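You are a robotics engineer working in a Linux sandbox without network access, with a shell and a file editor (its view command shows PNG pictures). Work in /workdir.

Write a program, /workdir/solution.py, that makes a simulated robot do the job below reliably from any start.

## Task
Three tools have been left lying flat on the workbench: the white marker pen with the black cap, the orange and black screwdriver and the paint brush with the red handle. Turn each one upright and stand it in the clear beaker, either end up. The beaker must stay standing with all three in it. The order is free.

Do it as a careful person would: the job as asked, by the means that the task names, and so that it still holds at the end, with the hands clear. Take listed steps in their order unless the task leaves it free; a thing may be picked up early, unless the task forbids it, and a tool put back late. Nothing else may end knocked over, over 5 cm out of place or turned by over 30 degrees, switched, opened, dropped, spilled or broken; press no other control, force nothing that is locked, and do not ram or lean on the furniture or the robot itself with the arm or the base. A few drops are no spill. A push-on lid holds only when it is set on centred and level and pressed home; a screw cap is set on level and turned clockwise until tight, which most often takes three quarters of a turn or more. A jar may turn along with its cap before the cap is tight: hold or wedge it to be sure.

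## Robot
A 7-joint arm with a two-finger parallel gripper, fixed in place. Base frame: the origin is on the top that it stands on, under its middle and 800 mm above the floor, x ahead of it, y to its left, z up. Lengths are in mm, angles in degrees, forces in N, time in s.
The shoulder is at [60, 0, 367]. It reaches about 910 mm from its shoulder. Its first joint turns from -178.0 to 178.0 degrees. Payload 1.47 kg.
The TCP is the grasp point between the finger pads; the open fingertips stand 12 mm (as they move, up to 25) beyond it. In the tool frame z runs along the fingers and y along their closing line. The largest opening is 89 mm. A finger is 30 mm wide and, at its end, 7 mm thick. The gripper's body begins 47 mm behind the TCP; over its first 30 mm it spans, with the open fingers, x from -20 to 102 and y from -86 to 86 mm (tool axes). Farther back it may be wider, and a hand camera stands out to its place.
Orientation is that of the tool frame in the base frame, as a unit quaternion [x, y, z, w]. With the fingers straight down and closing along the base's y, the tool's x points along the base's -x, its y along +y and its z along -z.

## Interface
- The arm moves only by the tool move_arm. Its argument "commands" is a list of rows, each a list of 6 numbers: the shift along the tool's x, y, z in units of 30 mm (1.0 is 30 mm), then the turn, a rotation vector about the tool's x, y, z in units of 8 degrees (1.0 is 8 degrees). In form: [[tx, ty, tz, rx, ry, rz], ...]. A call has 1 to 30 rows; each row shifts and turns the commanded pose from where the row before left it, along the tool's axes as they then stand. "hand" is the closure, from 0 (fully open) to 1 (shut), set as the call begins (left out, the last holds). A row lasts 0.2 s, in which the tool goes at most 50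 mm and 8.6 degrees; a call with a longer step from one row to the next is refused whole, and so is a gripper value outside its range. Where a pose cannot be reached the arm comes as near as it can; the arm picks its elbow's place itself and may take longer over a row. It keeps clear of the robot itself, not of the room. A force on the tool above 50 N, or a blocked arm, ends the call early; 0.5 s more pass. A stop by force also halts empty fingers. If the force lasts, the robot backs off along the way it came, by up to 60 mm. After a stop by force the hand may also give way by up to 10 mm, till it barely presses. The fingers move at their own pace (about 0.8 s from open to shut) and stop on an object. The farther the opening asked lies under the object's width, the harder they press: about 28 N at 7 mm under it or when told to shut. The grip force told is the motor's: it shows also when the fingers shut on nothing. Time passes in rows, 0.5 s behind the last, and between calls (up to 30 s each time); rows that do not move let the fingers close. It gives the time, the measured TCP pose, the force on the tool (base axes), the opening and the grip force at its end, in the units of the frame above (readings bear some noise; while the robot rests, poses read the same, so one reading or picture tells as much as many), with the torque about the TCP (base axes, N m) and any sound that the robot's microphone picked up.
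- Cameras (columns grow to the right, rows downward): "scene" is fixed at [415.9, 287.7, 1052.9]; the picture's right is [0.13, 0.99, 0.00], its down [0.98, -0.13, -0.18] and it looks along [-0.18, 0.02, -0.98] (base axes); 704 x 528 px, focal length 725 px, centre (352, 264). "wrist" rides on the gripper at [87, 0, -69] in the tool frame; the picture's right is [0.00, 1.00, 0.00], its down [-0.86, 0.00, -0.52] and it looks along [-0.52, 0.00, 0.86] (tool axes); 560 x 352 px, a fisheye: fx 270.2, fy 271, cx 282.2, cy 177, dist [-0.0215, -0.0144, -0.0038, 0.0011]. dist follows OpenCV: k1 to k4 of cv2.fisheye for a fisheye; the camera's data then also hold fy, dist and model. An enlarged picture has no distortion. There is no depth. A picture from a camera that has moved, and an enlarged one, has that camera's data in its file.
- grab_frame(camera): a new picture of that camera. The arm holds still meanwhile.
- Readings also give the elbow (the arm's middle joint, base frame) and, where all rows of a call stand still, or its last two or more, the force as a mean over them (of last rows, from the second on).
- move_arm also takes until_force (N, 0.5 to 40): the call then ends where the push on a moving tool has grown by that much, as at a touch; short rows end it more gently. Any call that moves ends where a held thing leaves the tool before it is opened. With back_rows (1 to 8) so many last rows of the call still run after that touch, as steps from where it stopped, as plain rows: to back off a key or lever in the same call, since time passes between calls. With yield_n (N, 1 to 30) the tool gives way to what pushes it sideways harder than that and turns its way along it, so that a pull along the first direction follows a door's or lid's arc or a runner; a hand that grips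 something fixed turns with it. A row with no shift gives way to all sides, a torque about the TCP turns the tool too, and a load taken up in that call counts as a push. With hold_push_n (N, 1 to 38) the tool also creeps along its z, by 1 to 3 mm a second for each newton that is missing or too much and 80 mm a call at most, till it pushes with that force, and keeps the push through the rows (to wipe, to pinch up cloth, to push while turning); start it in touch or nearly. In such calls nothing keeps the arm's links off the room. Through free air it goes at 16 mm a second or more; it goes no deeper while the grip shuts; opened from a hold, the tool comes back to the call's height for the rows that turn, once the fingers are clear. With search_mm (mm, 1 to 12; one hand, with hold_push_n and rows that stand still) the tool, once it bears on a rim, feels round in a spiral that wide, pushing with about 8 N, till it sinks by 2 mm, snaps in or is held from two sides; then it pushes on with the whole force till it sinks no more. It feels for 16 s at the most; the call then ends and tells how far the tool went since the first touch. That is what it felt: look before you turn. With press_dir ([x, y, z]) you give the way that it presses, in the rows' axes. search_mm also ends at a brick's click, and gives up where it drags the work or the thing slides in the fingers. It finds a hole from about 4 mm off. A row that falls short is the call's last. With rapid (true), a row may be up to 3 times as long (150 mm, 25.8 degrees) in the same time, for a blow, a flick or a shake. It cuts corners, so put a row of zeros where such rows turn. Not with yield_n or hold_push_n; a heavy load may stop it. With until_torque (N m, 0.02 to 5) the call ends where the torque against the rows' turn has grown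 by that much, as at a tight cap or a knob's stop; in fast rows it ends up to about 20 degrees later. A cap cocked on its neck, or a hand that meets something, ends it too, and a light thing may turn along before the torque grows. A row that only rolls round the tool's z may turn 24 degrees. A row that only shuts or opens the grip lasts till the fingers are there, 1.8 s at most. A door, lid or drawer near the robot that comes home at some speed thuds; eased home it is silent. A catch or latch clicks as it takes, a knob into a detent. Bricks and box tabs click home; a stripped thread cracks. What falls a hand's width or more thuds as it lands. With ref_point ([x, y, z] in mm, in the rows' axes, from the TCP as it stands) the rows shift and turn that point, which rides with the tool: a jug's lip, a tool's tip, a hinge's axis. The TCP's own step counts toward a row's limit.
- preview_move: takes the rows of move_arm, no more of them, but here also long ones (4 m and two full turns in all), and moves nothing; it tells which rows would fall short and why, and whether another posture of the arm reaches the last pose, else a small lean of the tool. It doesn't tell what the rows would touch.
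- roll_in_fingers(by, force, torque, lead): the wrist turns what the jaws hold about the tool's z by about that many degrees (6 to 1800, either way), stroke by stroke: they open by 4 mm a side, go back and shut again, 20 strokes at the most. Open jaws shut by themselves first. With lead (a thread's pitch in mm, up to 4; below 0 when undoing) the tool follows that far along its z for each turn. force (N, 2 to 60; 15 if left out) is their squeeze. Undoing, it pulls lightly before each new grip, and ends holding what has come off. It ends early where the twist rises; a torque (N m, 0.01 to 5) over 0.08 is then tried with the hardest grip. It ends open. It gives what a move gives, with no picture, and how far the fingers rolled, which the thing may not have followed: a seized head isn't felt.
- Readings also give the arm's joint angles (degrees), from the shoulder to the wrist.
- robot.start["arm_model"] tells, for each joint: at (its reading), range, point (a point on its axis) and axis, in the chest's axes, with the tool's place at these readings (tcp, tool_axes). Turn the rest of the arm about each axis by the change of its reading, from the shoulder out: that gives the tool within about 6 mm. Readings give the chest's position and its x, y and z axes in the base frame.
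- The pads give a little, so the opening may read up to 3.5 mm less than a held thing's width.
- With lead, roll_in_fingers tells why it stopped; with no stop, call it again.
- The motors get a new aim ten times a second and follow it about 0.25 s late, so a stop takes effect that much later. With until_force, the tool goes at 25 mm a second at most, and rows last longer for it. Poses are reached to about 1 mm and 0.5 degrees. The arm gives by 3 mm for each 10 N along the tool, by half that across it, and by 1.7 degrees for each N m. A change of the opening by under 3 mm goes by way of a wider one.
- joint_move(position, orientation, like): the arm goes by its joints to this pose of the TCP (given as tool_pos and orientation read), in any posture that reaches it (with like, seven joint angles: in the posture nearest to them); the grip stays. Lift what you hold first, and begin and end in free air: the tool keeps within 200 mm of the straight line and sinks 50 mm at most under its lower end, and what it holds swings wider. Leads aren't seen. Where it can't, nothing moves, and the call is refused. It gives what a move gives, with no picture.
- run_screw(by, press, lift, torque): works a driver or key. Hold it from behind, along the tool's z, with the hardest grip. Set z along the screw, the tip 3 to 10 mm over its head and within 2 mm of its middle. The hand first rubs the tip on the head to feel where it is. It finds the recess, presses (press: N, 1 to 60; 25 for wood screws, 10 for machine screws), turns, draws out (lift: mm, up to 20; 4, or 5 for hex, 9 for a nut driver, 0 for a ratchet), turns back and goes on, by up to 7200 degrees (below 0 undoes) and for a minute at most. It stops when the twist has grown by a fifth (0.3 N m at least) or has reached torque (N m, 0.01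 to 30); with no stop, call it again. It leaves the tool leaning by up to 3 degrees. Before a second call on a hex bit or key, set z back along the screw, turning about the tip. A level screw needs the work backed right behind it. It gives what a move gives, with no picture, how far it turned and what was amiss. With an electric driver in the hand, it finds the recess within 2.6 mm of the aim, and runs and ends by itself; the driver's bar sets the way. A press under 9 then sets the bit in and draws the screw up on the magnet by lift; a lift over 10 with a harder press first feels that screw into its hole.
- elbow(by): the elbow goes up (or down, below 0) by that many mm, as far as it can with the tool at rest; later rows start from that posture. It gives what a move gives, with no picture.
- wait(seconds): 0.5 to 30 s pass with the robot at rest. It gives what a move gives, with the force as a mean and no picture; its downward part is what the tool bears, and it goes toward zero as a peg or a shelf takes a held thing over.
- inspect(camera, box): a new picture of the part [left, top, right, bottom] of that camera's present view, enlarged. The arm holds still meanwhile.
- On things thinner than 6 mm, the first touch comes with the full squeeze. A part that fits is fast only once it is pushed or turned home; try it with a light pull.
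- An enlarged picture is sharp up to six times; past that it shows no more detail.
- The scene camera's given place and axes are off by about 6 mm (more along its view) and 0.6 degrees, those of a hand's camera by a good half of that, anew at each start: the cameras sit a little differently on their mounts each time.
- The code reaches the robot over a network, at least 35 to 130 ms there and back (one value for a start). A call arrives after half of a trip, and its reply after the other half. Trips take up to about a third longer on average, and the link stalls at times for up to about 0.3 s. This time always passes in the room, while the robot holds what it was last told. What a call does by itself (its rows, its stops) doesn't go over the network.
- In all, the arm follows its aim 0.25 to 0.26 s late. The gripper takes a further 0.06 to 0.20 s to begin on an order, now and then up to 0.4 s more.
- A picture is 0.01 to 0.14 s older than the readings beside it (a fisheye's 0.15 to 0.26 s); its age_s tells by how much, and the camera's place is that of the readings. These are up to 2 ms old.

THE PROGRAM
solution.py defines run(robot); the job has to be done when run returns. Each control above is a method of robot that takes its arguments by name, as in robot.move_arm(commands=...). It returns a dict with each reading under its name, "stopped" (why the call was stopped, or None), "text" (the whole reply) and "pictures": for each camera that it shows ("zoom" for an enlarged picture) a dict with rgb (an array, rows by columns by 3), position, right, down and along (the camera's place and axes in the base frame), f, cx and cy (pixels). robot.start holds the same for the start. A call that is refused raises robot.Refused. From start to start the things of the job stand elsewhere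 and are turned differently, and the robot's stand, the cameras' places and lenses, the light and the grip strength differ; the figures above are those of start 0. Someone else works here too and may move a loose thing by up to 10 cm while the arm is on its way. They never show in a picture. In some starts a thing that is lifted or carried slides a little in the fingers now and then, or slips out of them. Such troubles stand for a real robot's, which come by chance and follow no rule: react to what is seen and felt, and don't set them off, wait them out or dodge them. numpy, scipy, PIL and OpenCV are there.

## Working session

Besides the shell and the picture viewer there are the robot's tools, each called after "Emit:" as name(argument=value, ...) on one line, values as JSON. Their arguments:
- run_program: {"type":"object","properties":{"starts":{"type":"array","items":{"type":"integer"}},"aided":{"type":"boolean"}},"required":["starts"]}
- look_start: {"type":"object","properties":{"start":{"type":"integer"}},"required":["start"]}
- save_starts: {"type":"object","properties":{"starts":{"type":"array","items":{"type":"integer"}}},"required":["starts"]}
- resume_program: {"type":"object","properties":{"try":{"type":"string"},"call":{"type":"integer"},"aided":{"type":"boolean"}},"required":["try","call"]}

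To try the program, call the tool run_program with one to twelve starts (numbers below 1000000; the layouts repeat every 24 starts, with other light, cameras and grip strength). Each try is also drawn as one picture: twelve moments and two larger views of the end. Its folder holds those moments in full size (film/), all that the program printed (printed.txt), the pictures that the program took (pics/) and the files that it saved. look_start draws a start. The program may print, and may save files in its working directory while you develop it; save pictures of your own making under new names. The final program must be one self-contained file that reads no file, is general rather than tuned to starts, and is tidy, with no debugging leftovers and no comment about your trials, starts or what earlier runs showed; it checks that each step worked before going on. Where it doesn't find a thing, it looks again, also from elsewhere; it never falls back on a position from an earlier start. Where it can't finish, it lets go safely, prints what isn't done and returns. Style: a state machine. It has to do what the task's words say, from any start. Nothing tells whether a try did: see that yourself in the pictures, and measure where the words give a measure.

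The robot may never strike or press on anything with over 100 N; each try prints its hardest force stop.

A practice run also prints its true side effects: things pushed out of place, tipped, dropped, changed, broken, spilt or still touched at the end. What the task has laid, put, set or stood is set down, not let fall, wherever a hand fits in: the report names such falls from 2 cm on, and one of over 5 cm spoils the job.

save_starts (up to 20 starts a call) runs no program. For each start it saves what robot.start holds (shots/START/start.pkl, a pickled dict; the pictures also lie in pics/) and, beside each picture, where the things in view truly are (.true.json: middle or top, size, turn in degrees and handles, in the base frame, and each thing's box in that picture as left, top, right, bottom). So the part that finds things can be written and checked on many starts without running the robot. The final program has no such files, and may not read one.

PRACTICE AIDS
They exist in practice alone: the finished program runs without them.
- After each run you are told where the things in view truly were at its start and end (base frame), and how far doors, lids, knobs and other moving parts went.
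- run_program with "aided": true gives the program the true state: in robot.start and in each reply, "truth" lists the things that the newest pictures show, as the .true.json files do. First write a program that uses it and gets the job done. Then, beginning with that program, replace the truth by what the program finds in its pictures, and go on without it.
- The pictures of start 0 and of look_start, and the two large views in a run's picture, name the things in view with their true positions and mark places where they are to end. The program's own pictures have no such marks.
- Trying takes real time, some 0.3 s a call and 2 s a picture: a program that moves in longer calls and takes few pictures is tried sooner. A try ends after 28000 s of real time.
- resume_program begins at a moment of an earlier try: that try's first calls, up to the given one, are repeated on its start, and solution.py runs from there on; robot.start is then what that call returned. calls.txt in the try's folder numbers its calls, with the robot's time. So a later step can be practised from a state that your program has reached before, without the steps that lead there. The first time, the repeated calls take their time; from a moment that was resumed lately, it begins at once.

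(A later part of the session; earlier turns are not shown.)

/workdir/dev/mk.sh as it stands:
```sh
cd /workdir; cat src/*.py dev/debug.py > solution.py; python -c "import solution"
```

View /tmp/s.png

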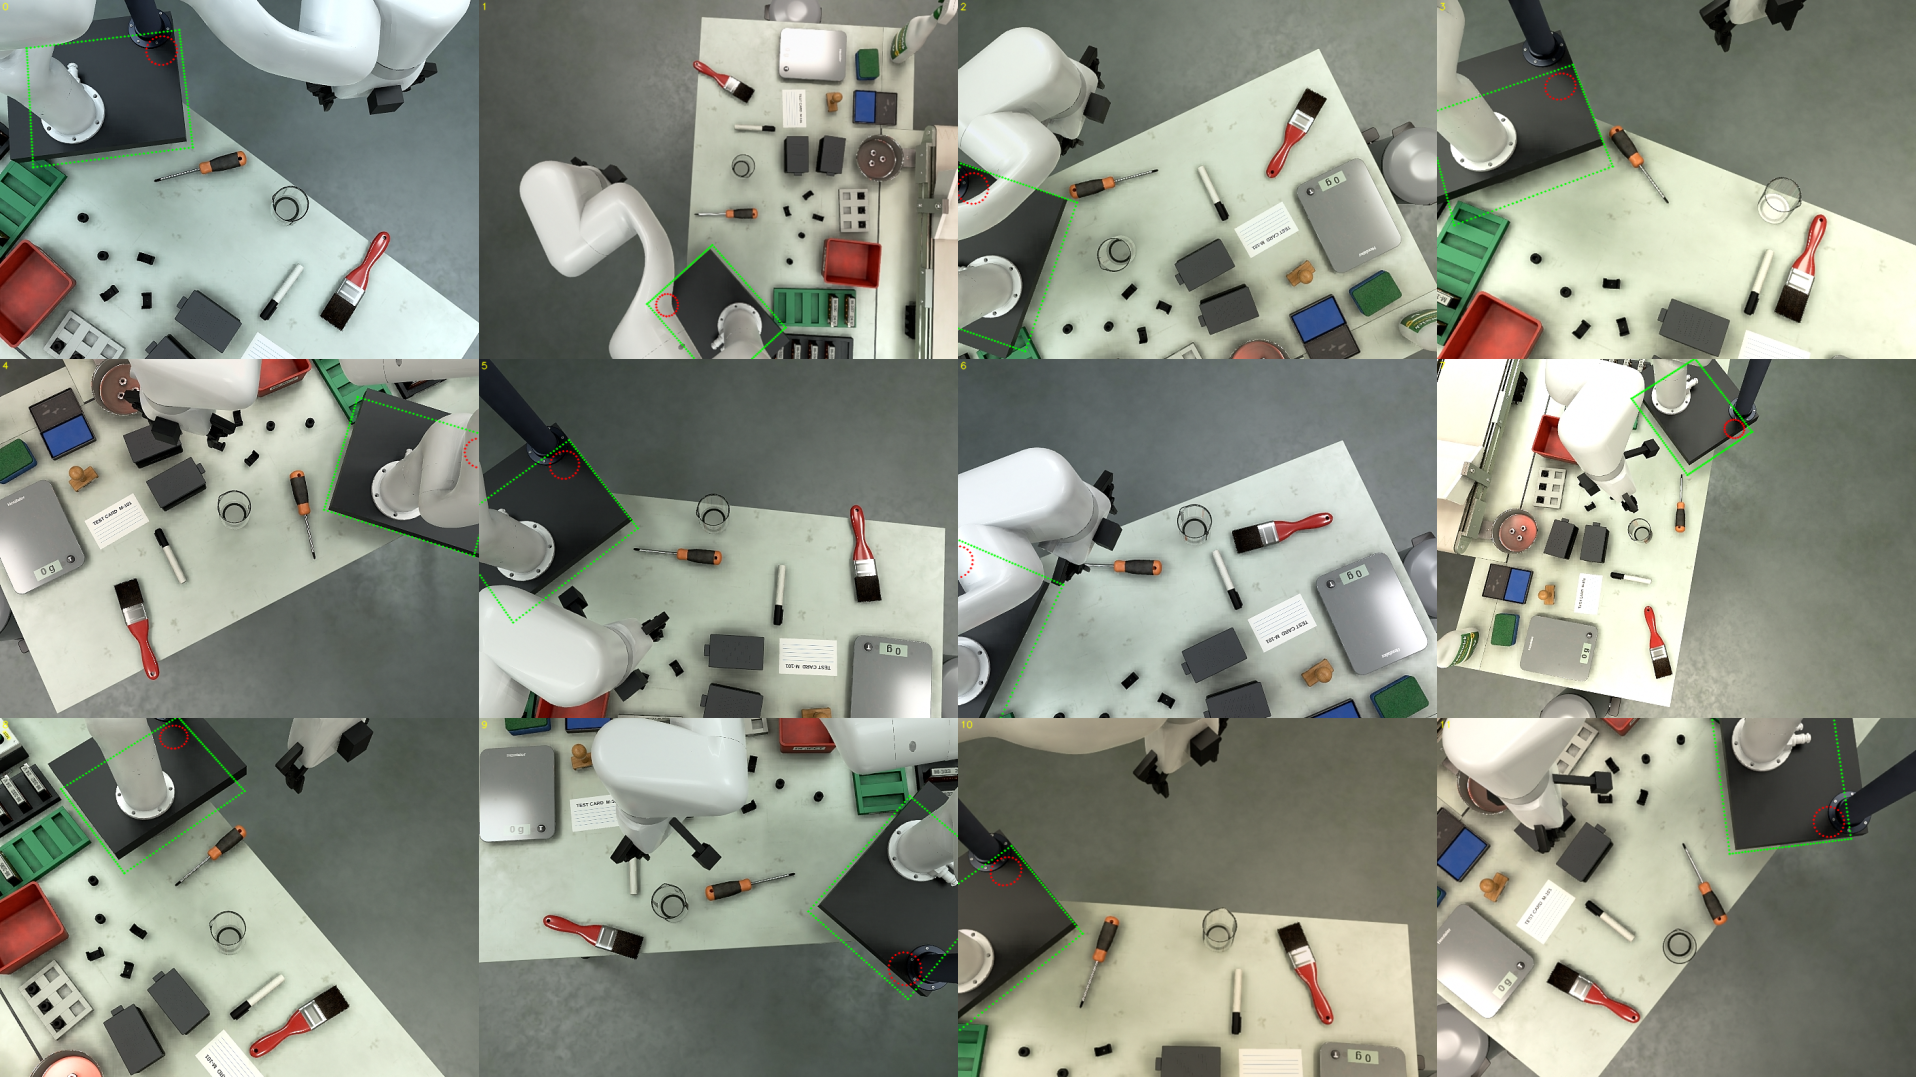

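```bash
cd /workdir; sh dev/mk.sh; cat dev/summ.py
```

```text
import sys,glob,re
from collections import Counter
for r in sorted(sum((glob.glob(f'/workdir/runs/{a}_*') for a in sys.argv[1:]),[])):
    T=open(r+'/trace.txt').read()
    c=Counter(re.findall(r'== (\w+)',T))
    odd={k:v for k,v in c.items() if k in 'search put_back carry_again withdraw take_out after_drop after_block give_up'.split()}
    f=lambda pat:[float(x) for x in re.findall(pat,T)]
    print(r.split('/')[-1],'cal',c['calibrate'],'appr',c['approach'],'grip',c['grip'],'lay',c['lay_down'],odd,'| inland',min(f(r'inland (-?\d+)') or [0]),'top',max(f(r'top (\d+)') or [0]),'heldq',min(f(r'held q ([\d.]+)') or [0]),'standq',min(f(r'standing .*? q ([\d.]+)') or [0]),'room',f(r'plan paint brush side -?\d+ room (-?[\d.]+)')[-1:], 'None:',len(re.findall(r'beaker None',T)),len(re.findall(r'lying [a-z ]+ None',T)))
```

Emit:
run_program(starts=[1206,1201,72,74,75,76,77,79,80,81,82,83], aided=true)

```text
start 1206: the program ran to its end; ended at 574 s after 336 calls; force stops 0; side effects: none; picture: runs/015_start1206/film.png
truly, at the start (base frame, mm): marker pen middle [459.0, 376.0, 8.0], turned -135.0 degrees; lab beaker middle [357.0, 444.0, 48.0], turned -20.0 degrees; cross screwdriver middle [231.0, 302.0, 15.0], turned -160.0 degrees; grease brush middle [535.0, 518.0, 8.0], turned -142.0 degrees; housing lid middle [495.0, 212.0, 56.0], turned -132.0 degrees; marker cap middle [497.0, 339.0, 8.0], turned -135.0 degrees
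truly, at the end (base frame, mm): marker pen middle [365.0, 467.0, 80.0], turned 172.0 degrees; lab beaker middle [351.0, 451.0, 48.0], turned -18.0 degrees; cross screwdriver middle [347.0, 461.0, 105.0], turned 28.0 degrees; grease brush middle [361.0, 437.0, 114.0], turned 128.0 degrees; marker cap middle [368.0, 460.0, 27.0], turned 172.0 degrees
truly, parts that move: parts scale tare button slides from 0 (shut) to 2 (open) mm: -0 at the start, -0 to -0 on the way, -0 at the end; clip jaw turns from 0 (shut) to 20 (open) degrees: -0 at the start, -0 to -0 on the way, -0 at the end; clip jaw turns from 0 (shut) to 20 (open) degrees: -0 at the start, -0 to -0 on the way, -0 at the end; clip jaw turns from 0 (shut) to 20 (open) degrees: -0 at the start, -0 to -0 on the way, -0 at the end; clip jaw turns from 0 (shut) to 20 (open) degrees: -0 at the start, -0 to -0 on the way, -0 at the end
The screwdriver has slipped out of the fingers.
The screwdriver has slipped out of the fingers.
The marker pen has slipped out of the fingers.
Not done: the marker pen is not in the beaker; it was not found.
{'survey': 15, 'choose': 13, 'calibrate': 1, 'approach': 9, 'grip': 7, 'lay_down': 4, 'after_drop': 3, 'after_block': 1, 'carry': 4, 'aim': 4, 'insert': 4, 'draw_back': 4, 'check': 8, 'take_out': 1, 'withdraw': 1, 'put_back': 1, 'let_go': 3, 'release': 2, 'search': 2, 'start_over': 1, 'finish': 1, 'report': 1} 332 calls

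start 1201: the program ran to its end; ended at 308 s after 178 calls; force stops 0; side effects: none; picture: runs/015_start1201/film.png
truly, at the start (base frame, mm): marker pen middle [494.0, 411.0, 8.0], turned -135.0 degrees; lab beaker middle [378.0, 334.0, 48.0], turned 74.0 degrees; cross screwdriver middle [242.0, 260.0, 15.0], turned 140.0 degrees; grease brush middle [529.0, 594.0, 8.0], turned -73.0 degrees; housing lid middle [530.0, 247.0, 56.0], turned -132.0 degrees; marker cap middle [533.0, 374.0, 8.0], turned -135.0 degrees; module housing middle [534.0, 251.0, 26.0], turned -132.0 degrees; housing lid middle [611.0, 173.0, 56.0], turned -140.0 degrees; mounting clip middle [396.0, 134.0, 10.0], turned -115.0 degrees; clip jaw middle [390.0, 122.0, 13.0], turned to -0.0 degrees (shut 0.0, open 20.0); clip jaw middle [467.0, 129.0, 13.0], turned to -0.0 degrees (shut 0.0, open 20.0); mounting clip middle [481.0, 127.0, 10.0], turned 175.0 degrees
truly, at the end (base frame, mm): marker pen middle [369.0, 431.0, 75.0], turned -34.0 degrees; lab beaker middle [379.0, 334.0, 48.0], turned 74.0 degrees; cross screwdriver middle [385.0, 327.0, 105.0], turned 126.0 degrees; grease brush middle [368.0, 347.0, 114.0], turned -53.0 degrees; housing lid middle [530.0, 247.0, 56.0], turned -132.0 degrees; clip jaw middle [390.0, 122.0, 13.0], turned to -0.0 degrees (shut 0.0, open 20.0); mounting clip middle [396.0, 134.0, 10.0], turned -115.0 degrees; clip jaw middle [467.0, 129.0, 13.0], turned to -0.0 degrees (shut 0.0, open 20.0); mounting clip middle [481.0, 127.0, 10.0], turned 175.0 degrees; spacer middle [378.0, 46.0, 8.0], turned -95.0 degrees; mounting clip middle [456.0, 53.0, 10.0], turned -60.0 degrees; clip jaw middle [463.0, 41.0, 13.0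], turned to -0.0 degrees (shut 0.0, open 20.0); housing lid middle [611.0, 173.0, 56.0], turned -140.0 degrees; module housing middle [534.0, 251.0, 26.0], turned -132.0 degrees; spacer middle [293.0, 11.0, 8.0], turned -135.0 degrees; module housing middle [615.0, 177.0, 26.0], turned -140.0 degrees
truly, parts that move: clip jaw turns from 0 (shut) to 20 (open) degrees: -0 at the start, -0 to -0 on the way, -0 at the end; clip jaw turns from 0 (shut) to 20 (open) degrees: -0 at the start, -0 to -0 on the way, -0 at the end; clip jaw turns from 0 (shut) to 20 (open) degrees: -0 at the start, -0 to -0 on the way, -0 at the end; parts scale tare button slides from 0 (shut) to 2 (open) mm: -0 at the start, -0 to -0 on the way, -0 at the end; clip jaw turns from 0 (shut) to 20 (open) degrees: -0 at the start, -0 to -0 on the way, -0 at the end
The marker pen has slipped out of the fingers.
Not done: the marker pen is not in the beaker; it was not found.
{'survey': 8, 'choose': 6, 'calibrate': 1, 'approach': 3, 'grip': 3, 'carry': 3, 'aim': 2, 'insert': 2, 'release': 2, 'draw_back': 2, 'check': 4, 'after_drop': 1, 'after_block': 1, 'search': 2, 'start_over': 1, 'finish': 1, 'report': 1} 176 calls

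start 72: the program ran to its end; ended at 308 s after 190 calls; force stops 0; side effects: none; picture: runs/015_start72/film.png
truly, at the start (base frame, mm): marker pen middle [459.0, 376.0, 8.0], turned -135.0 degrees; lab beaker middle [295.0, 404.0, 48.0], turned 62.0 degrees; cross screwdriver middle [187.0, 233.0, 15.0], turned -83.0 degrees; grease brush middle [459.0, 531.0, 8.0], turned -42.0 degrees
truly, at the end (base frame, mm): marker pen middle [292.0, 427.0, 79.0], turned -169.0 degrees; lab beaker middle [295.0, 405.0, 48.0], turned 63.0 degrees; cross screwdriver middle [284.0, 407.0, 105.0], turned 6.0 degrees; grease brush middle [309.0, 396.0, 114.0], turned 148.0 degrees; housing lid middle [495.0, 212.0, 56.0], turned -132.0 degrees; clip jaw middle [355.0, 87.0, 13.0], turned to -0.0 degrees (shut 0.0, open 20.0); clip jaw middle [432.0, 93.0, 13.0], turned to -0.0 degrees (shut 0.0, open 20.0); mounting clip middle [361.0, 99.0, 10.0], turned -115.0 degrees; housing lid middle [576.0, 138.0, 56.0], turned -140.0 degrees; module housing middle [498.0, 216.0, 26.0], turned -132.0 degrees; mounting clip middle [445.0, 92.0, 10.0], turned 175.0 degrees; mounting clip middle [421.0, 18.0, 10.0], turned -60.0 degrees; clip jaw middle [428.0, 6.0, 13.0], turned to -0.0 degrees (shut 0.0, open 20.0); spacer middle [343.0, 11.0, 8.0], turned -95.0 degrees; module housing middle [580.0, 142.0, 26.0], turned -140.0 degrees; spacer middle [258.0, -25.0, 8.0], turned -135.0 degrees
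truly, parts that move: clip jaw turns from 0 (shut) to 20 (open) degrees: -0 at the start, -0 to -0 on the way, -0 at the end; clip jaw turns from 0 (shut) to 20 (open) degrees: -0 at the start, -0 to -0 on the way, -0 at the end; clip jaw turns from 0 (shut) to 20 (open) degrees: -0 at the start, -0 to -0 on the way, -0 at the end; parts scale tare button slides from 0 (shut) to 2 (open) mm: -0 at the start, -0 to -0 on the way, -0 at the end; clip jaw turns from 0 (shut) to 20 (open) degrees: -0 at the start, -0 to -0 on the way, -0 at the end
{'survey': 7, 'choose': 7, 'calibrate': 1, 'approach': 5, 'grip': 5, 'lay_down': 2, 'let_go': 2, 'carry': 3, 'aim': 3, 'insert': 3, 'release': 3, 'draw_back': 3, 'check': 4, 'finish': 1, 'report': 1} 190 calls

start 74: the program ran to its end; ended at 333 s after 193 calls; force stops 0; side effects: none; picture: runs/015_start74/film.png
truly, at the start (base frame, mm): marker pen middle [423.0, 340.0, 8.0], turned -135.0 degrees; lab beaker middle [274.0, 141.0, 48.0], turned 66.0 degrees; cross screwdriver middle [210.0, 286.0, 15.0], turned 35.0 degrees; grease brush middle [559.0, 524.0, 8.0], turned 80.0 degrees; housing lid middle [540.0, 103.0, 56.0], turned -140.0 degrees; clip jaw middle [392.0, -30.0, 13.0], turned to -0.0 degrees (shut 0.0, open 20.0); mounting clip middle [385.0, -18.0, 10.0], turned -60.0 degrees; clip jaw middle [396.0, 58.0, 13.0], turned to -0.0 degrees (shut 0.0, open 20.0); mounting clip middle [410.0, 57.0, 10.0], turned 175.0 degrees; spacer middle [505.0, -93.0, 13.0], turned -15.0 degrees; spacer tray middle [488.0, -78.0, 7.0], turned -131.0 degrees; housing lid middle [459.0, 176.0, 56.0], turned -132.0 degrees; spacer middle [535.0, -58.0, 13.0], turned -55.0 degrees; spacer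 middle [475.0, -127.0, 13.0], turned 25.0 degrees; clip jaw middle [319.0, 51.0, 13.0], turned to -0.0 degrees (shut 0.0, open 20.0); spacer middle [308.0, -25.0, 8.0], turned -95.0 degrees
truly, at the end (base frame, mm): marker pen middle [269.0, 163.0, 79.0], turned -153.0 degrees; lab beaker middle [275.0, 141.0, 48.0], turned 66.0 degrees; cross screwdriver middle [263.0, 143.0, 106.0], turned 13.0 degrees; grease brush middle [267.0, 123.0, 110.0], turned -156.0 degrees; housing lid middle [540.0, 103.0, 56.0], turned -140.0 degrees; housing lid middle [459.0, 176.0, 56.0], turned -132.0 degrees; clip jaw middle [396.0, 58.0, 13.0], turned to -0.0 degrees (shut 0.0, open 20.0); mounting clip middle [410.0, 57.0, 10.0], turned 175.0 degrees; clip jaw middle [392.0, -30.0, 13.0], turned to -0.0 degrees (shut 0.0, open 20.0); mounting clip middle [385.0, -18.0, 10.0], turned -60.0 degrees; clip jaw middle [319.0, 51.0, 13.0], turned to -0.0 degrees (shut 0.0, open 20.0); mounting clip middle [325.0, 64.0, 10.0], turned -115.0 degrees; module housing middle [544.0, 106.0, 26.0], turned -140.0 degrees; module housing middle [463.0, 180.0, 26.0], turned -132.0 degrees; spacer middle [308.0, -25.0, 8.0], turned -95.0 degrees; spacer middle [535.0, -58.0, 13.0], turned -55.0 degrees
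truly, parts that move: clip jaw turns from 0 (shut) to 20 (open) degrees: -0 at the start, -0 to -0 on the way, -0 at the end; clip jaw turns from 0 (shut) to 20 (open) degrees: -0 at the start, -0 to -0 on the way, -0 at the end; clip jaw turns from 0 (shut) to 20 (open) degrees: -0 at the start, -0 to -0 on the way, -0 at the end; parts scale tare button slides from 0 (shut) to 2 (open) mm: -0 at the start, -0 to -0 on the way, -0 at the end; clip jaw turns from 0 (shut) to 20 (open) degrees: -0 at the start, -0 to -0 on the way, -0 at the end
The paint brush has slipped out of the fingers.
{'survey': 7, 'choose': 7, 'calibrate': 1, 'approach': 5, 'grip': 5, 'carry': 3, 'aim': 3, 'insert': 3, 'release': 3, 'draw_back': 3, 'check': 5, 'after_drop': 1, 'after_block': 1, 'lay_down': 1, 'let_go': 1, 'finish': 1, 'report': 1} 193 calls

start 75: the program ran to its end; ended at 354 s after 212 calls; force stops 0; side effects: none; picture: runs/015_start75/film.png
truly, at the start (base frame, mm): marker pen middle [494.0, 411.0, 8.0], turned -135.0 degrees; lab beaker middle [375.0, 500.0, 48.0], turned -146.0 degrees; cross screwdriver middle [185.0, 274.0, 15.0], turned 15.0 degrees; grease brush middle [505.0, 503.0, 8.0], turned -45.0 degrees; housing lid middle [530.0, 247.0, 56.0], turned -132.0 degrees; clip jaw middle [390.0, 122.0, 13.0], turned to -0.0 degrees (shut 0.0, open 20.0); mounting clip middle [396.0, 134.0, 10.0], turned -115.0 degrees
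truly, at the end (base frame, mm): marker pen middle [360.0, 518.0, 79.0], turned -88.0 degrees; lab beaker middle [374.0, 502.0, 48.0], turned -146.0 degrees; cross screwdriver middle [170.0, 176.0, 15.0], turned 6.0 degrees; grease brush middle [387.0, 511.0, 107.0], turned 36.0 degrees; housing lid middle [530.0, 247.0, 56.0], turned -132.0 degrees; clip jaw middle [390.0, 122.0, 13.0], turned to -0.0 degrees (shut 0.0, open 20.0); mounting clip middle [396.0, 134.0, 10.0], turned -115.0 degrees; clip jaw middle [467.0, 129.0, 13.0], turned to -0.0 degrees (shut 0.0, open 20.0); mounting clip middle [481.0, 127.0, 10.0], turned 175.0 degrees; spacer middle [378.0, 46.0, 8.0], turned -95.0 degrees; mounting clip middle [456.0, 53.0, 10.0], turned -60.0 degrees; clip jaw middle [463.0, 41.0, 13.0], turned to -0.0 degrees (shut 0.0, open 20.0); housing lid middle [611.0, 173.0, 56.0], turned -140.0 degrees; module housing middle [534.0, 251.0, 26.0], turned -132.0 degrees; spacer middle [293.0, 11.0, 8.0], turned -135.0 degrees; module housing middle [615.0, 177.0, 26.0], turned -140.0 degrees
truly, parts that move: clip jaw turns from 0 (shut) to 20 (open) degrees: -0 at the start, -0 to -0 on the way, -0 at the end; clip jaw turns from 0 (shut) to 20 (open) degrees: -0 at the start, -0 to -0 on the way, -0 at the end; clip jaw turns from 0 (shut) to 20 (open) degrees: -0 at the start, -0 to -0 on the way, -0 at the end; clip jaw turns from 0 (shut) to 20 (open) degrees: -0 at the start, -0 to -0 on the way, -0 at the end; parts scale tare button slides from 0 (shut) to 2 (open) mm: -0 at the start, -0 to -0 on the way, -0 at the end
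The marker pen has slipped out of the fingers.
The step 'after_block' has failed: stopped in row 1: the held thing left the tool; the commanded pose is now the measured one
Not done: the screwdriver is not in the beaker; it was not found.
{'survey': 10, 'choose': 8, 'calibrate': 1, 'approach': 5, 'grip': 5, 'let_go': 2, 'search': 2, 'lay_down': 1, 'after_drop': 1, 'after_block': 2, 'carry': 2, 'aim': 2, 'insert': 2, 'release': 2, 'draw_back': 2, 'check': 3, 'start_over': 1, 'finish': 1, 'report': 1} 212 calls

start 76: the program ran to its end; ended at 310 s after 181 calls; force stops 0; side effects: none; picture: runs/015_start76/film.png
truly, at the start (base frame, mm): marker pen middle [340.0, -424.0, 8.0], turned 135.0 degrees; lab beaker middle [199.0, -324.0, 48.0], turned 74.0 degrees; cross screwdriver middle [152.0, -169.0, 15.0], turned 30.0 degrees; grease brush middle [508.0, -441.0, 8.0], turned -143.0 degrees
truly, at the end (base frame, mm): marker pen middle [203.0, -301.0, 79.0], turned -160.0 degrees; lab beaker middle [197.0, -324.0, 48.0], turned 74.0 degrees; cross screwdriver middle [188.0, -318.0, 105.0], turned -34.0 degrees; grease brush middle [208.0, -334.0, 114.0], turned 139.0 degrees; clip jaw middle [-30.0, -392.0, 13.0], turned to -0.0 degrees (shut 0.0, open 20.0); spacer middle [-25.0, -308.0, 8.0], turned 175.0 degrees; mounting clip middle [-18.0, -385.0, 10.0], turned -150.0 degrees; clip jaw middle [51.0, -319.0, 13.0], turned to -0.0 degrees (shut 0.0, open 20.0); clip jaw middle [58.0, -396.0, 13.0], turned to -0.0 degrees (shut 0.0, open 20.0); mounting clip middle [64.0, -325.0, 10.0], turned 155.0 degrees; reject bin middle [-177.0, -361.0, 33.0], turned 132.0 degrees; mounting clip middle [57.0, -410.0, 10.0], turned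 85.0 degrees; spacer middle [-60.0, -223.0, 8.0], turned 135.0 degrees; spacer middle [-128.0, -475.0, 13.0], turned -65.0 degrees; spacer tray middle [-78.0, -488.0, 7.0], turned 139.0 degrees; housing lid middle [103.0, -540.0, 56.0], turned 130.0 degrees
truly, parts that move: clip jaw turns from 0 (shut) to 20 (open) degrees: -0 at the start, -0 to -0 on the way, -0 at the end; clip jaw turns from 0 (shut) to 20 (open) degrees: -0 at the start, -0 to -0 on the way, -0 at the end; clip jaw turns from 0 (shut) to 20 (open) degrees: -0 at the start, -0 to -0 on the way, -0 at the end; parts scale tare button slides from 0 (shut) to 2 (open) mm: -0 at the start, -0 to -0 on the way, -0 at the end; clip jaw turns from 0 (shut) to 20 (open) degrees: -0 at the start, -0 to -0 on the way, -0 at the end
The screwdriver has slipped out of the fingers.
The step 'after_block' has failed: stopped in row 1: the held thing left the tool; the commanded pose is now the measured one
The marker pen has slipped out of the fingers.
The step 'after_block' has failed: stopped in row 1: the held thing left the tool; the commanded pose is now the measured one
{'survey': 7, 'choose': 7, 'calibrate': 1, 'approach': 5, 'grip': 5, 'after_drop': 2, 'after_block': 4, 'carry': 3, 'aim': 3, 'insert': 3, 'release': 3, 'draw_back': 3, 'check': 4, 'finish': 1, 'report': 1} 181 calls

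start 77: the program ran to its end; ended at 317 s after 193 calls; force stops 0; side effects: none; picture: runs/015_start77/film.png
truly, at the start (base frame, mm): marker pen middle [459.0, 375.0, 8.0], turned -135.0 degrees; lab beaker middle [235.0, 363.0, 48.0], turned 66.0 degrees; cross screwdriver middle [247.0, 247.0, 15.0], turned -135.0 degrees; grease brush middle [511.0, 578.0, 8.0], turned -34.0 degrees; housing lid middle [495.0, 212.0, 56.0], turned -132.0 degrees; marker cap middle [498.0, 339.0, 8.0], turned -135.0 degrees; module housing middle [499.0, 216.0, 26.0], turned -132.0 degrees; mounting clip middle [361.0, 99.0, 10.0], turned -115.0 degrees; clip jaw middle [355.0, 86.0, 13.0], turned to -0.0 degrees (shut 0.0, open 20.0); clip jaw middle [432.0, 93.0, 13.0], turned to -0.0 degrees (shut 0.0, open 20.0); mounting clip middle [445.0, 92.0, 10.0], turned 175.0 degrees; housing lid middle [576.0, 138.0, 56.0], turned -140.0 degrees
truly, at the end (base frame, mm): marker pen middle [237.0, 386.0, 79.0], turned -174.0 degrees; lab beaker middle [235.0, 363.0, 48.0], turned 66.0 degrees; cross screwdriver middle [226.0, 367.0, 105.0], turned -15.0 degrees; grease brush middle [247.0, 350.0, 114.0], turned 138.0 degrees; housing lid middle [495.0, 212.0, 56.0], turned -132.0 degrees; clip jaw middle [432.0, 93.0, 13.0], turned to -0.0 degrees (shut 0.0, open 20.0); clip jaw middle [355.0, 86.0, 13.0], turned to -0.0 degrees (shut 0.0, open 20.0); housing lid middle [576.0, 138.0, 56.0], turned -140.0 degrees; mounting clip middle [361.0, 99.0, 10.0], turned -115.0 degrees; mounting clip middle [445.0, 92.0, 10.0], turned 175.0 degrees; module housing middle [499.0, 216.0, 26.0], turned -132.0 degrees; mounting clip middle [421.0, 18.0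, 10.0], turned -60.0 degrees; clip jaw middle [428.0, 6.0, 13.0], turned to -0.0 degrees (shut 0.0, open 20.0); spacer middle [343.0, 11.0, 8.0], turned -95.0 degrees; module housing middle [580.0, 141.0, 26.0], turned -140.0 degrees; spacer middle [258.0, -25.0, 8.0], turned -135.0 degrees
truly, parts that move: clip jaw turns from 0 (shut) to 20 (open) degrees: -0 at the start, -0 to -0 on the way, -0 at the end; clip jaw turns from 0 (shut) to 20 (open) degrees: -0 at the start, -0 to -0 on the way, -0 at the end; clip jaw turns from 0 (shut) to 20 (open) degrees: -0 at the start, -0 to -0 on the way, -0 at the end; parts scale tare button slides from 0 (shut) to 2 (open) mm: -0 at the start, -0 to -0 on the way, -0 at the end; clip jaw turns from 0 (shut) to 20 (open) degrees: -0 at the start, -0 to -0 on the way, -0 at the end
{'survey': 7, 'choose': 7, 'calibrate': 1, 'approach': 5, 'grip': 5, 'lay_down': 2, 'let_go': 2, 'carry': 3, 'aim': 3, 'insert': 3, 'release': 3, 'draw_back': 3, 'check': 4, 'finish': 1, 'report': 1} 193 calls

start 79: the program ran to its end; ended at 335 s after 193 calls; force stops 0; side effects: none; picture: runs/015_start79/film.png
truly, at the start (base frame, mm): marker pen middle [494.0, 411.0, 8.0], turned -135.0 degrees; lab beaker middle [391.0, 306.0, 48.0], turned -156.0 degrees; cross screwdriver middle [222.0, 290.0, 15.0], turned -126.0 degrees; grease brush middle [546.0, 618.0, 8.0], turned 70.0 degrees; housing lid middle [530.0, 247.0, 56.0], turned -132.0 degrees; marker cap middle [533.0, 374.0, 8.0], turned -135.0 degrees; module housing middle [534.0, 251.0, 26.0], turned -132.0 degrees; mounting clip middle [396.0, 134.0, 10.0], turned -115.0 degrees; clip jaw middle [390.0, 122.0, 13.0], turned to -0.0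 degrees (shut 0.0, open 20.0); clip jaw middle [467.0, 129.0, 13.0], turned to -0.0 degrees (shut 0.0, open 20.0); mounting clip middle [481.0, 127.0, 10.0], turned 175.0 degrees; housing lid middle [611.0, 173.0, 56.0], turned -140.0 degrees; spacer middle [378.0, 46.0, 8.0], turned -95.0 degrees; mounting clip middle [456.0, 53.0, 10.0], turned -60.0 degrees; test card middle [643.0, 368.0, 0.0], turned -131.0 degrees; module housing middle [615.0, 177.0, 26.0], turned -140.0 degrees
truly, at the end (base frame, mm): marker pen middle [362.0, 234.0, 79.0], turned -32.0 degrees; lab beaker middle [381.0, 247.0, 48.0], turned -156.0 degrees; cross screwdriver middle [383.0, 238.0, 105.0], turned 119.0 degrees; grease brush middle [380.0, 263.0, 114.0], turned -79.0 degrees; clip jaw middle [390.0, 122.0, 13.0], turned to -0.0 degrees (shut 0.0, open 20.0); housing lid middle [530.0, 247.0, 56.0], turned -132.0 degrees; mounting clip middle [396.0, 134.0, 10.0], turned -115.0 degrees; marker cap middle [358.0, 244.0, 27.0], turned -32.0 degrees; clip jaw middle [467.0, 129.0, 13.0], turned to -0.0 degrees (shut 0.0, open 20.0); spacer middle [378.0, 46.0, 8.0], turned -95.0 degrees; mounting clip middle [481.0, 127.0, 10.0], turned 175.0 degrees; clip jaw middle [463.0, 41.0, 13.0], turned to -0.0 degrees (shut 0.0, open 20.0); mounting clip middle [456.0, 53.0, 10.0], turned -60.0 degrees; housing lid middle [611.0, 173.0, 56.0], turned -140.0 degrees; module housing middle [534.0, 251.0, 26.0], turned -132.0 degrees; spacer middle [293.0, 11.0, 8.0], turned -135.0 degrees
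truly, parts that move: clip jaw turns from 0 (shut) to 20 (open) degrees: -0 at the start, -0 to -0 on the way, -0 at the end; clip jaw turns from 0 (shut) to 20 (open) degrees: -0 at the start, -0 to -0 on the way, -0 at the end; clip jaw turns from 0 (shut) to 20 (open) degrees: -0 at the start, -0 to -0 on the way, -0 at the end; parts scale tare button slides from 0 (shut) to 2 (open) mm: -0 at the start, -0 to -0 on the way, -0 at the end; clip jaw turns from 0 (shut) to 20 (open) degrees: -0 at the start, -0 to -0 on the way, -0 at the end
{'survey': 7, 'choose': 7, 'calibrate': 1, 'approach': 5, 'grip': 5, 'lay_down': 2, 'let_go': 2, 'carry': 3, 'aim': 3, 'insert': 3, 'release': 3, 'draw_back': 3, 'check': 4, 'finish': 1, 'report': 1} 193 calls

start 80: the program ran to its end; ended at 293 s after 179 calls; force stops 0; side effects: none; picture: runs/015_start80/film.png
truly, at the start (base frame, mm): marker pen middle [540.0, -59.0, 8.0], turned 180.0 degrees; lab beaker middle [405.0, -40.0, 48.0], turned 36.0 degrees; cross screwdriver middle [230.0, 40.0, 15.0], turned -86.0 degrees; grease brush middle [633.0, -35.0, 8.0], turned 83.0 degrees; housing lid middle [449.0, -200.0, 56.0], turned -177.0 degrees; marker cap middle [541.0, -112.0, 8.0], turned -180.0 degrees; module housing middle [455.0, -200.0, 26.0], turned -177.0 degrees; housing lid middle [454.0, -310.0, 56.0], turned 175.0 degrees; clip jaw middle [321.0, -240.0, 13.0], turned to -0.0 degrees (shut 0.0, open 20.0); test card middle [615.0, -195.0, 0.0], turned -176.0 degrees; mounting clip middle [275.0, -185.0, 10.0], turned -160.0 degrees; clip jaw middle [262.0, -190.0, 13.0], turned to -0.0 degrees (shut 0.0, open 20.0); mounting clip middle [330.0, -250.0, 10.0], turned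 130.0 degrees; module housing middle [460.0, -310.0, 26.0], turned 175.0 degrees; parts scale tare button middle [740.0, -159.0, 19.0], slid to -0.0 (shut 0.0, open 2.0); rubber stamp middle [640.0, -315.0, 39.0], turned -170.0 degrees
truly, at the end (base frame, mm): marker pen middle [424.0, -27.0, 79.0], turned 148.0 degrees; lab beaker middle [404.0, -40.0, 48.0], turned 36.0 degrees; cross screwdriver middle [403.0, -29.0, 105.0], turned -64.0 degrees; grease brush middle [388.0, -48.0, 111.0], turned 165.0 degrees; marker cap middle [427.0, -38.0, 27.0], turned 148.0 degrees
truly, parts that move: clip jaw turns from 0 (shut) to 20 (open) degrees: -0 at the start, -0 to -0 on the way, -0 at the end; clip jaw turns from 0 (shut) to 20 (open) degrees: -0 at the start, -0 to -0 on the way, -0 at the end; parts scale tare button slides from 0 (shut) to 2 (open) mm: -0 at the start, -0 to -0 on the way, -0 at the end; clip jaw turns from 0 (shut) to 20 (open) degrees: -0 at the start, -0 to -0 on the way, -0 at the end; clip jaw turns from 0 (shut) to 20 (open) degrees: -0 at the start, -0 to -0 on the way, -0 at the end
The screwdriver has slipped out of the fingers.
The step 'after_block' has failed: stopped in row 1: the held thing left the tool; the commanded pose is now the measured one
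{'survey': 7, 'choose': 7, 'calibrate': 1, 'approach': 5, 'grip': 5, 'lay_down': 1, 'let_go': 1, 'after_drop': 1, 'after_block': 2, 'carry': 3, 'aim': 3, 'insert': 3, 'release': 3, 'draw_back': 3, 'check': 3, 'finish': 1, 'report': 1} 179 calls

start 81: the program ran to its end; ended at 452 s after 276 calls; force stops 0; side effects: none; picture: runs/015_start81/film.png
truly, at the start (base frame, mm): marker pen middle [494.0, 411.0, 8.0], turned -135.0 degrees; lab beaker middle [373.0, 414.0, 48.0], turned 146.0 degrees; cross screwdriver middle [276.0, 263.0, 15.0], turned -124.0 degrees; grease brush middle [460.0, 576.0, 8.0], turned -155.0 degrees; clip jaw middle [390.0, 122.0, 13.0], turned to -0.0 degrees (shut 0.0, open 20.0); spacer middle [378.0, 46.0, 8.0], turned -95.0 degrees; mounting clip middle [456.0, 53.0, 10.0], turned -60.0 degrees; clip jaw middle [467.0, 129.0, 13.0], turned to -0.0 degrees (shut 0.0, open 20.0); mounting clip middle [396.0, 134.0, 10.0], turned -115.0 degrees; mounting clip middle [481.0, 127.0, 10.0], turned 175.0 degrees; housing lid middle [530.0, 247.0, 56.0], turned -132.0 degrees; spacer middle [293.0, 11.0, 8.0], turned -135.0 degrees; reject bin middle [431.0, -106.0, 33.0], turned -138.0 degrees; housing lid middle [611.0, 173.0, 56.0], turned -140.0 degrees; spacer tray middle [559.0, -7.0, 7.0], turned -131.0 degrees; spacer middle [546.0, -57.0, 13.0], turned 25.0 degrees
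truly, at the end (base frame, mm): marker pen middle [381.0, 434.0, 79.0], turned -169.0 degrees; lab beaker middle [373.0, 414.0, 48.0], turned 147.0 degrees; cross screwdriver middle [364.0, 421.0, 105.0], turned -33.0 degrees; grease brush middle [379.0, 399.0, 114.0], turned 112.0 degrees; clip jaw middle [390.0, 122.0, 13.0], turned to -0.0 degrees (shut 0.0, open 20.0); clip jaw middle [467.0, 129.0, 13.0], turned to -0.0 degrees (shut 0.0, open 20.0); clip jaw middle [463.0, 41.0, 13.0], turned to -0.0 degrees (shut 0.0, open 20.0); spacer middle [378.0, 46.0, 8.0], turned -95.0 degrees; mounting clip middle [396.0, 134.0, 10.0], turned -115.0 degrees; mounting clip middle [456.0, 53.0, 10.0], turned -60.0 degrees; housing lid middle [530.0, 247.0, 56.0], turned -132.0 degrees; mounting clip middle [481.0, 127.0, 10.0], turned 175.0 degrees; housing lid middle [611.0, 173.0, 56.0], turned -140.0 degrees; spacer middle [293.0, 11.0, 8.0], turned -135.0 degrees; reject bin middle [431.0, -106.0, 33.0], turned -138.0 degrees; spacer tray middle [559.0, -7.0, 7.0], turned -131.0 degrees
truly, parts that move: clip jaw turns from 0 (shut) to 20 (open) degrees: -0 at the start, -0 to -0 on the way, -0 at the end; clip jaw turns from 0 (shut) to 20 (open) degrees: -0 at the start, -0 to -0 on the way, -0 at the end; parts scale tare button slides from 0 (shut) to 2 (open) mm: -0 at the start, -0 to -0 on the way, -0 at the end; clip jaw turns from 0 (shut) to 20 (open) degrees: -0 at the start, -0 to -0 on the way, -0 at the end; clip jaw turns from 0 (shut) to 20 (open) degrees: -0 at the start, -0 to -0 on the way, -0 at the end
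The screwdriver has slipped out of the fingers.
The marker pen has slipped out of the fingers.
The step 'after_block' has failed: stopped in row 1: the held thing left the tool; the commanded pose is now the measured one
{'survey': 11, 'choose': 11, 'calibrate': 1, 'approach': 9, 'grip': 8, 'lay_down': 3, 'let_go': 3, 'after_drop': 2, 'after_block': 3, 'carry': 3, 'aim': 3, 'insert': 3, 'release': 3, 'draw_back': 3, 'check': 6, 'finish': 1, 'report': 1} 276 calls

start 82: the program ran to its end; ended at 293 s after 170 calls; force stops 0; side effects: none; picture: runs/015_start82/film.png
truly, at the start (base frame, mm): marker pen middle [459.0, 375.0, 8.0], turned -135.0 degrees; lab beaker middle [333.0, 435.0, 48.0], turned -55.0 degrees; cross screwdriver middle [208.0, 199.0, 15.0], turned -58.0 degrees; grease brush middle [518.0, 525.0, 8.0], turned 158.0 degrees; housing lid middle [495.0, 212.0, 56.0], turned -132.0 degrees; housing lid middle [576.0, 138.0, 56.0], turned -140.0 degrees; module housing middle [499.0, 216.0, 26.0], turned -132.0 degrees; clip jaw middle [432.0, 93.0, 13.0], turned to -0.0 degrees (shut 0.0, open 20.0); mounting clip middle [445.0, 92.0, 10.0], turned 175.0 degrees; mounting clip middle [361.0, 99.0, 10.0], turned -115.0 degrees; clip jaw middle [355.0, 86.0, 13.0], turned to -0.0 degrees (shut 0.0, open 20.0); module housing middle [580.0, 141.0, 26.0], turned -140.0 degrees; mounting clip middle [421.0, 18.0, 10.0], turned -60.0 degrees; clip jaw middle [428.0, 6.0, 13.0], turned to -0.0 degrees (shut 0.0, open 20.0); marker cap middle [498.0, 339.0, 8.0], turned -135.0 degrees; spacer middle [343.0, 11.0, 8.0], turned -95.0 degrees
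truly, at the end (base frame, mm): marker pen middle [319.0, 418.0, 79.0], turned 135.0 degrees; lab beaker middle [333.0, 435.0, 48.0], turned -55.0 degrees; cross screwdriver middle [325.0, 439.0, 106.0], turned -28.0 degrees; grease brush middle [334.0, 416.0, 110.0], turned -120.0 degrees; housing lid middle [495.0, 212.0, 56.0], turned -132.0 degrees; clip jaw middle [432.0, 93.0, 13.0], turned to -0.0 degrees (shut 0.0, open 20.0); clip jaw middle [355.0, 86.0, 13.0], turned to -0.0 degrees (shut 0.0, open 20.0); housing lid middle [576.0, 138.0, 56.0], turned -140.0 degrees; mounting clip middle [361.0, 99.0, 10.0], turned -115.0 degrees; mounting clip middle [445.0, 92.0, 10.0], turned 175.0 degrees; module housing middle [499.0, 216.0, 26.0], turned -132.0 degrees; mounting clip middle [421.0, 18.0, 10.0], turned -60.0 degrees; clip jaw middle [428.0, 6.0, 13.0], turned to -0.0 degrees (shut 0.0, open 20.0); spacer middle [343.0, 11.0, 8.0], turned -95.0 degrees; module housing middle [580.0, 141.0, 26.0], turned -140.0 degrees; spacer middle [258.0, -25.0, 8.0], turned -135.0 degrees
truly, parts that move: clip jaw turns from 0 (shut) to 20 (open) degrees: -0 at the start, -0 to -0 on the way, -0 at the end; clip jaw turns from 0 (shut) to 20 (open) degrees: -0 at the start, -0 to -0 on the way, -0 at the end; clip jaw turns from 0 (shut) to 20 (open) degrees: -0 at the start, -0 to -0 on the way, -0 at the end; parts scale tare button slides from 0 (shut) to 2 (open) mm: -0 at the start, -0 to -0 on the way, -0 at the end; clip jaw turns from 0 (shut) to 20 (open) degrees: -0 at the start, -0 to -0 on the way, -0 at the end
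{'survey': 6, 'choose': 6, 'calibrate': 1, 'approach': 4, 'grip': 4, 'carry': 3, 'aim': 3, 'insert': 3, 'release': 3, 'draw_back': 3, 'check': 4, 'lay_down': 1, 'let_go': 1, 'finish': 1, 'report': 1} 170 calls

start 83: the program ran to its end; ended at 334 s after 208 calls; force stops 0; side effects: none; picture: runs/015_start83/film.png
truly, at the start (base frame, mm): marker pen middle [423.0, 340.0, 8.0], turned -135.0 degrees; lab beaker middle [280.0, 404.0, 48.0], turned 90.0 degrees; cross screwdriver middle [213.0, 274.0, 15.0], turned -70.0 degrees; grease brush middle [481.0, 496.0, 8.0], turned -35.0 degrees; housing lid middle [459.0, 176.0, 56.0], turned -132.0 degrees; marker cap middle [462.0, 304.0, 8.0], turned -135.0 degrees; module housing middle [463.0, 180.0, 26.0], turned -132.0 degrees; housing lid middle [540.0, 103.0, 56.0], turned -140.0 degrees; clip jaw middle [396.0, 58.0, 13.0], turned to -0.0 degrees (shut 0.0, open 20.0); test card middle [573.0, 297.0, 0.0], turned -131.0 degrees; mounting clip middle [325.0, 64.0, 10.0], turned -115.0 degrees; clip jaw middle [319.0, 51.0, 13.0], turned to -0.0 degrees (shut 0.0, open 20.0)
truly, at the end (base frame, mm): marker pen middle [275.0, 384.0, 79.0], turned -170.0 degrees; lab beaker middle [281.0, 403.0, 48.0], turned 89.0 degrees; cross screwdriver middle [270.0, 406.0, 106.0], turned 6.0 degrees; grease brush middle [290.0, 389.0, 109.0], turned -87.0 degrees; housing lid middle [459.0, 176.0, 56.0], turned -132.0 degrees; housing lid middle [540.0, 103.0, 56.0], turned -140.0 degrees; module housing middle [463.0, 180.0, 26.0], turned -132.0 degrees; clip jaw middle [396.0, 58.0, 13.0], turned to -0.0 degrees (shut 0.0, open 20.0); mounting clip middle [410.0, 57.0, 10.0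], turned 175.0 degrees; clip jaw middle [319.0, 51.0, 13.0], turned to -0.0 degrees (shut 0.0, open 20.0); mounting clip middle [325.0, 64.0, 10.0], turned -115.0 degrees; module housing middle [544.0, 106.0, 26.0], turned -140.0 degrees; mounting clip middle [385.0, -18.0, 10.0], turned -60.0 degrees; clip jaw middle [392.0, -30.0, 13.0], turned to -0.0 degrees (shut 0.0, open 20.0); spacer middle [308.0, -25.0, 8.0], turned -95.0 degrees; spacer middle [535.0, -58.0, 13.0], turned -55.0 degrees
truly, parts that move: clip jaw turns from 0 (shut) to 20 (open) degrees: -0 at the start, -0 to -0 on the way, -0 at the end; clip jaw turns from 0 (shut) to 20 (open) degrees: -0 at the start, -0 to -0 on the way, -0 at the end; clip jaw turns from 0 (shut) to 20 (open) degrees: -0 at the start, -0 to -0 on the way, -0 at the end; parts scale tare button slides from 0 (shut) to 2 (open) mm: -0 at the start, -0 to -0 on the way, -0 at the end; clip jaw turns from 0 (shut) to 20 (open) degrees: -0 at the start, -0 to -0 on the way, -0 at the end
{'survey': 8, 'choose': 8, 'calibrate': 1, 'approach': 6, 'grip': 5, 'lay_down': 2, 'let_go': 2, 'carry': 3, 'aim': 3, 'insert': 3, 'release': 3, 'draw_back': 3, 'check': 4, 'finish': 1, 'report': 1} 208 calls
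```

```bash
cd /workdir; cut -c1-170 runs/015_start75/trace.txt | head -60; cat dev/t_pics.py; ls runs/015_start75/pics | grep png | head -24 | tr '\n' ' '
```

```text
    0 #0 == survey  
      beaker [366.1 499. ] q 0.70/5 last 0.16 err [-7.3  0.1]
      lying screwdriver (array([ 78.5, 246. ]), 15) q 0.86/4 last 0.21 err [-6.1 -1.5 -2.3] tilt -3.0 (true 0)
      lying marker pen (array([542.3, 356.9]), 135) q 0.83/72 last 0.15 err [-5.3 -0.9  0.3] tilt 0.0 (true 0)
      lying paint brush (array([418.7, 583.5]), -45) q 0.96/4 last 0.04 err [-6.  -0.5  0.5] tilt 0.0 (true 0)
    3 #2 == choose  
    3 #2 == calibrate  
      beaker [371.1 497.2] q 0.93/6 last 0.93 err [-2.3 -1.7]
      beaker [375.4 495.9] q 0.88/6 last 0.88 err [ 2.1 -3. ]
      beaker [376.8 501.4] q 0.87/6 last 0.87 err [3.4 2.5]
      calibrated [373.7 499.2   0. ] (array([-3.1, -0.4, -3.3]), [0.17, -0.06, 0.15]) err [0.4 0.3]
      beaker [366.1 499. ] q 0.71/6 last 0.71 err [-7.3  0.1]
   32 #15 == survey  
      beaker [373.7 499.2] q 0.71/6 last 0.71 err [0.4 0.3]
      lying screwdriver (array([ 86.2, 246.1]), 15) q 0.85/1 last 0.85 err [ 1.6 -1.3 -2.7] tilt -3.0 (true 0)
      lying marker pen (array([549.9, 357. ]), 135) q 0.84/1 last 0.84 err [ 2.1 -1.   0.3] tilt 0.0 (true 0)
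      lying paint brush (array([426.4, 583.7]), -45) q 0.98/1 last 0.98 err [ 1.7 -0.3  0.5] tilt 0.0 (true 0)
   33 #17 == choose  
   33 #17 == approach screwdriver ((132.0, 42, -4, False), '')
      lying screwdriver (array([ 85.1, 247.6]), 14) q 0.87/1 last 0.87 err [ 0.7 -0.9 -2.6] tilt -3.0 (true 0)
      lying screwdriver None q 0.30/5 last 0.19 
   46 #24 == grip screwdriver 
   50 #28 == let_go screwdriver 
   54 #31 == survey screwdriver 
      beaker [373.7 499.2] q 0.71/6 last 0.71 err [0.4 0.3]
      lying screwdriver None q 0.38/3 last 0.20 
      lying marker pen (array([550., 357.]), 135) q 0.84/1 last 0.84 err [ 2.1 -1.   0.3] tilt 0.0 (true 0)
      lying paint brush (array([426.4, 583.7]), -45) q 0.98/1 last 0.98 err [ 1.7 -0.3  0.5] tilt 0.0 (true 0)
   60 #33 == survey screwdriver 
      beaker [373.7 499.2] q 0.70/6 last 0.70 err [0.4 0.3]
      lying screwdriver None q 0.38/3 last 0.21 
      lying marker pen (array([549.6, 356.8]), 135) q 0.84/1 last 0.84 err [ 2.  -1.1  0.3] tilt 0.0 (true 0)
      lying paint brush (array([426.5, 583.7]), -45) q 0.99/1 last 0.99 err [ 1.7 -0.3  0.5] tilt 0.0 (true 0)
   65 #35 == search screwdriver 
      lying screwdriver None q 0.40/4 last 0.21 
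      lying screwdriver None q -1.00/0 last -1.00 
      lying screwdriver None q 0.17/1 last 0.17 
      lying screwdriver None q 0.45/4 last 0.26 
      lying screwdriver None q -1.00/0 last -1.00 
      lying screwdriver None q 0.38/4 last 0.24 
   94 #53 == choose screwdriver 
   94 #53 == approach marker pen ((72.0, 0, 0, False), 'RELAY')
      lying marker pen (array([548.2, 357. ]), 135) q 0.82/1 last 0.82 err [ 1.  -0.4  0.3] tilt 0.0 (true 0)
      lying marker pen (array([549.6, 357.4]), 135) q 0.73/1 last 0.73 err [ 1.9 -0.6  0.3] tilt 0.0 (true 0)
  108 #60 == grip marker pen 
  114 #66 == lay_down marker pen 
      route: top 88 inland 132 turn 33.0
      [stop] #70 move_arm stopped in row 6: the force on the tool changed by as much a F [-0.8, -0.7, 1.5] z 27.2 w 16.5
  122 #70 == let_go marker pen 
  126 #73 == survey marker pen 
      beaker [373.7 499.2] q 0.71/6 last 0.71 err [0.4 0.3]
      lying marker pen (array([437. , 360.6]), -178) q 0.72/1 last 0.72 err [ 2.6 -1.5  0.3] tilt 0.0 (true 0)
      lying paint brush (array([426.4, 583.7]), -45) q 0.98/1 last 0.98 err [ 1.7 -0.2  0.5] tilt 0.0 (true 0)
  128 #75 == choose marker pen 
  128 #75 == approach marker pen ((118.0, 42, 0, False), '')
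      lying marker pen (array([435.1, 358.9]), 180) q 0.88/1 last 0.88 err [ 0.6 -0.8  0.3] tilt 0.0 (true 0)
      lying marker pen (array([435.4, 358.9]), 180) q 0.88/1 last 0.88 err [ 0.9 -0.6  0.3] tilt 0.0 (true 0)
  140 #83 == grip marker pen 
      [sound] ['heard: thud']
!!!! The marker pen has slipped out of the fingers.
# usage: t_pics.py run:kind:i,j,k ...   draws logged fits
exec(open('/workdir/dev/common.py').read())
ims=[]
for a in sys.argv[1:]:
    run,kind,idx=a.split(':'); L=[e for e in load_log('runs/'+run,kind) if e['views'][0].rgb.shape[1]!=704]
    for i in idx.split(','):
        e=L[int(i)]
        for v in e['views']:
            im=bgr(v)
            if 'tool' in e:
                T=TOOL[e['tool']]; off=e.get('beaker',0)
                if e['prior']: draw_tool(im,v,T,shifted(Pose(*e['prior']),off),(255,200,0))
                if e['result']: draw_tool(im,v,T,shifted(Pose(*e['result']),off))
            ims.append(label(im,v.file[5:16]+v.file[-13:-9]))
print(ims[0].shape); sheet(ims,4,'dev/t.png',480/ims[0].shape[0])
000_scene.png 000_wrist.png 002_scene.png 006_zoom.png 011_zoom.png 016_zoom.png 019_scene.png 021_scene.png 025_zoom.png 030_zoom.png 041_scene.png 044_scene.png 048_zoom.png 052_zoom.png 055_zoom.png 059_zoom.png 063_zoom.png 066_zoom.png 070_zoom.png 075_zoom.png 093_scene.png 097_zoom.png 102_zoom.png 117_scene.png 
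```

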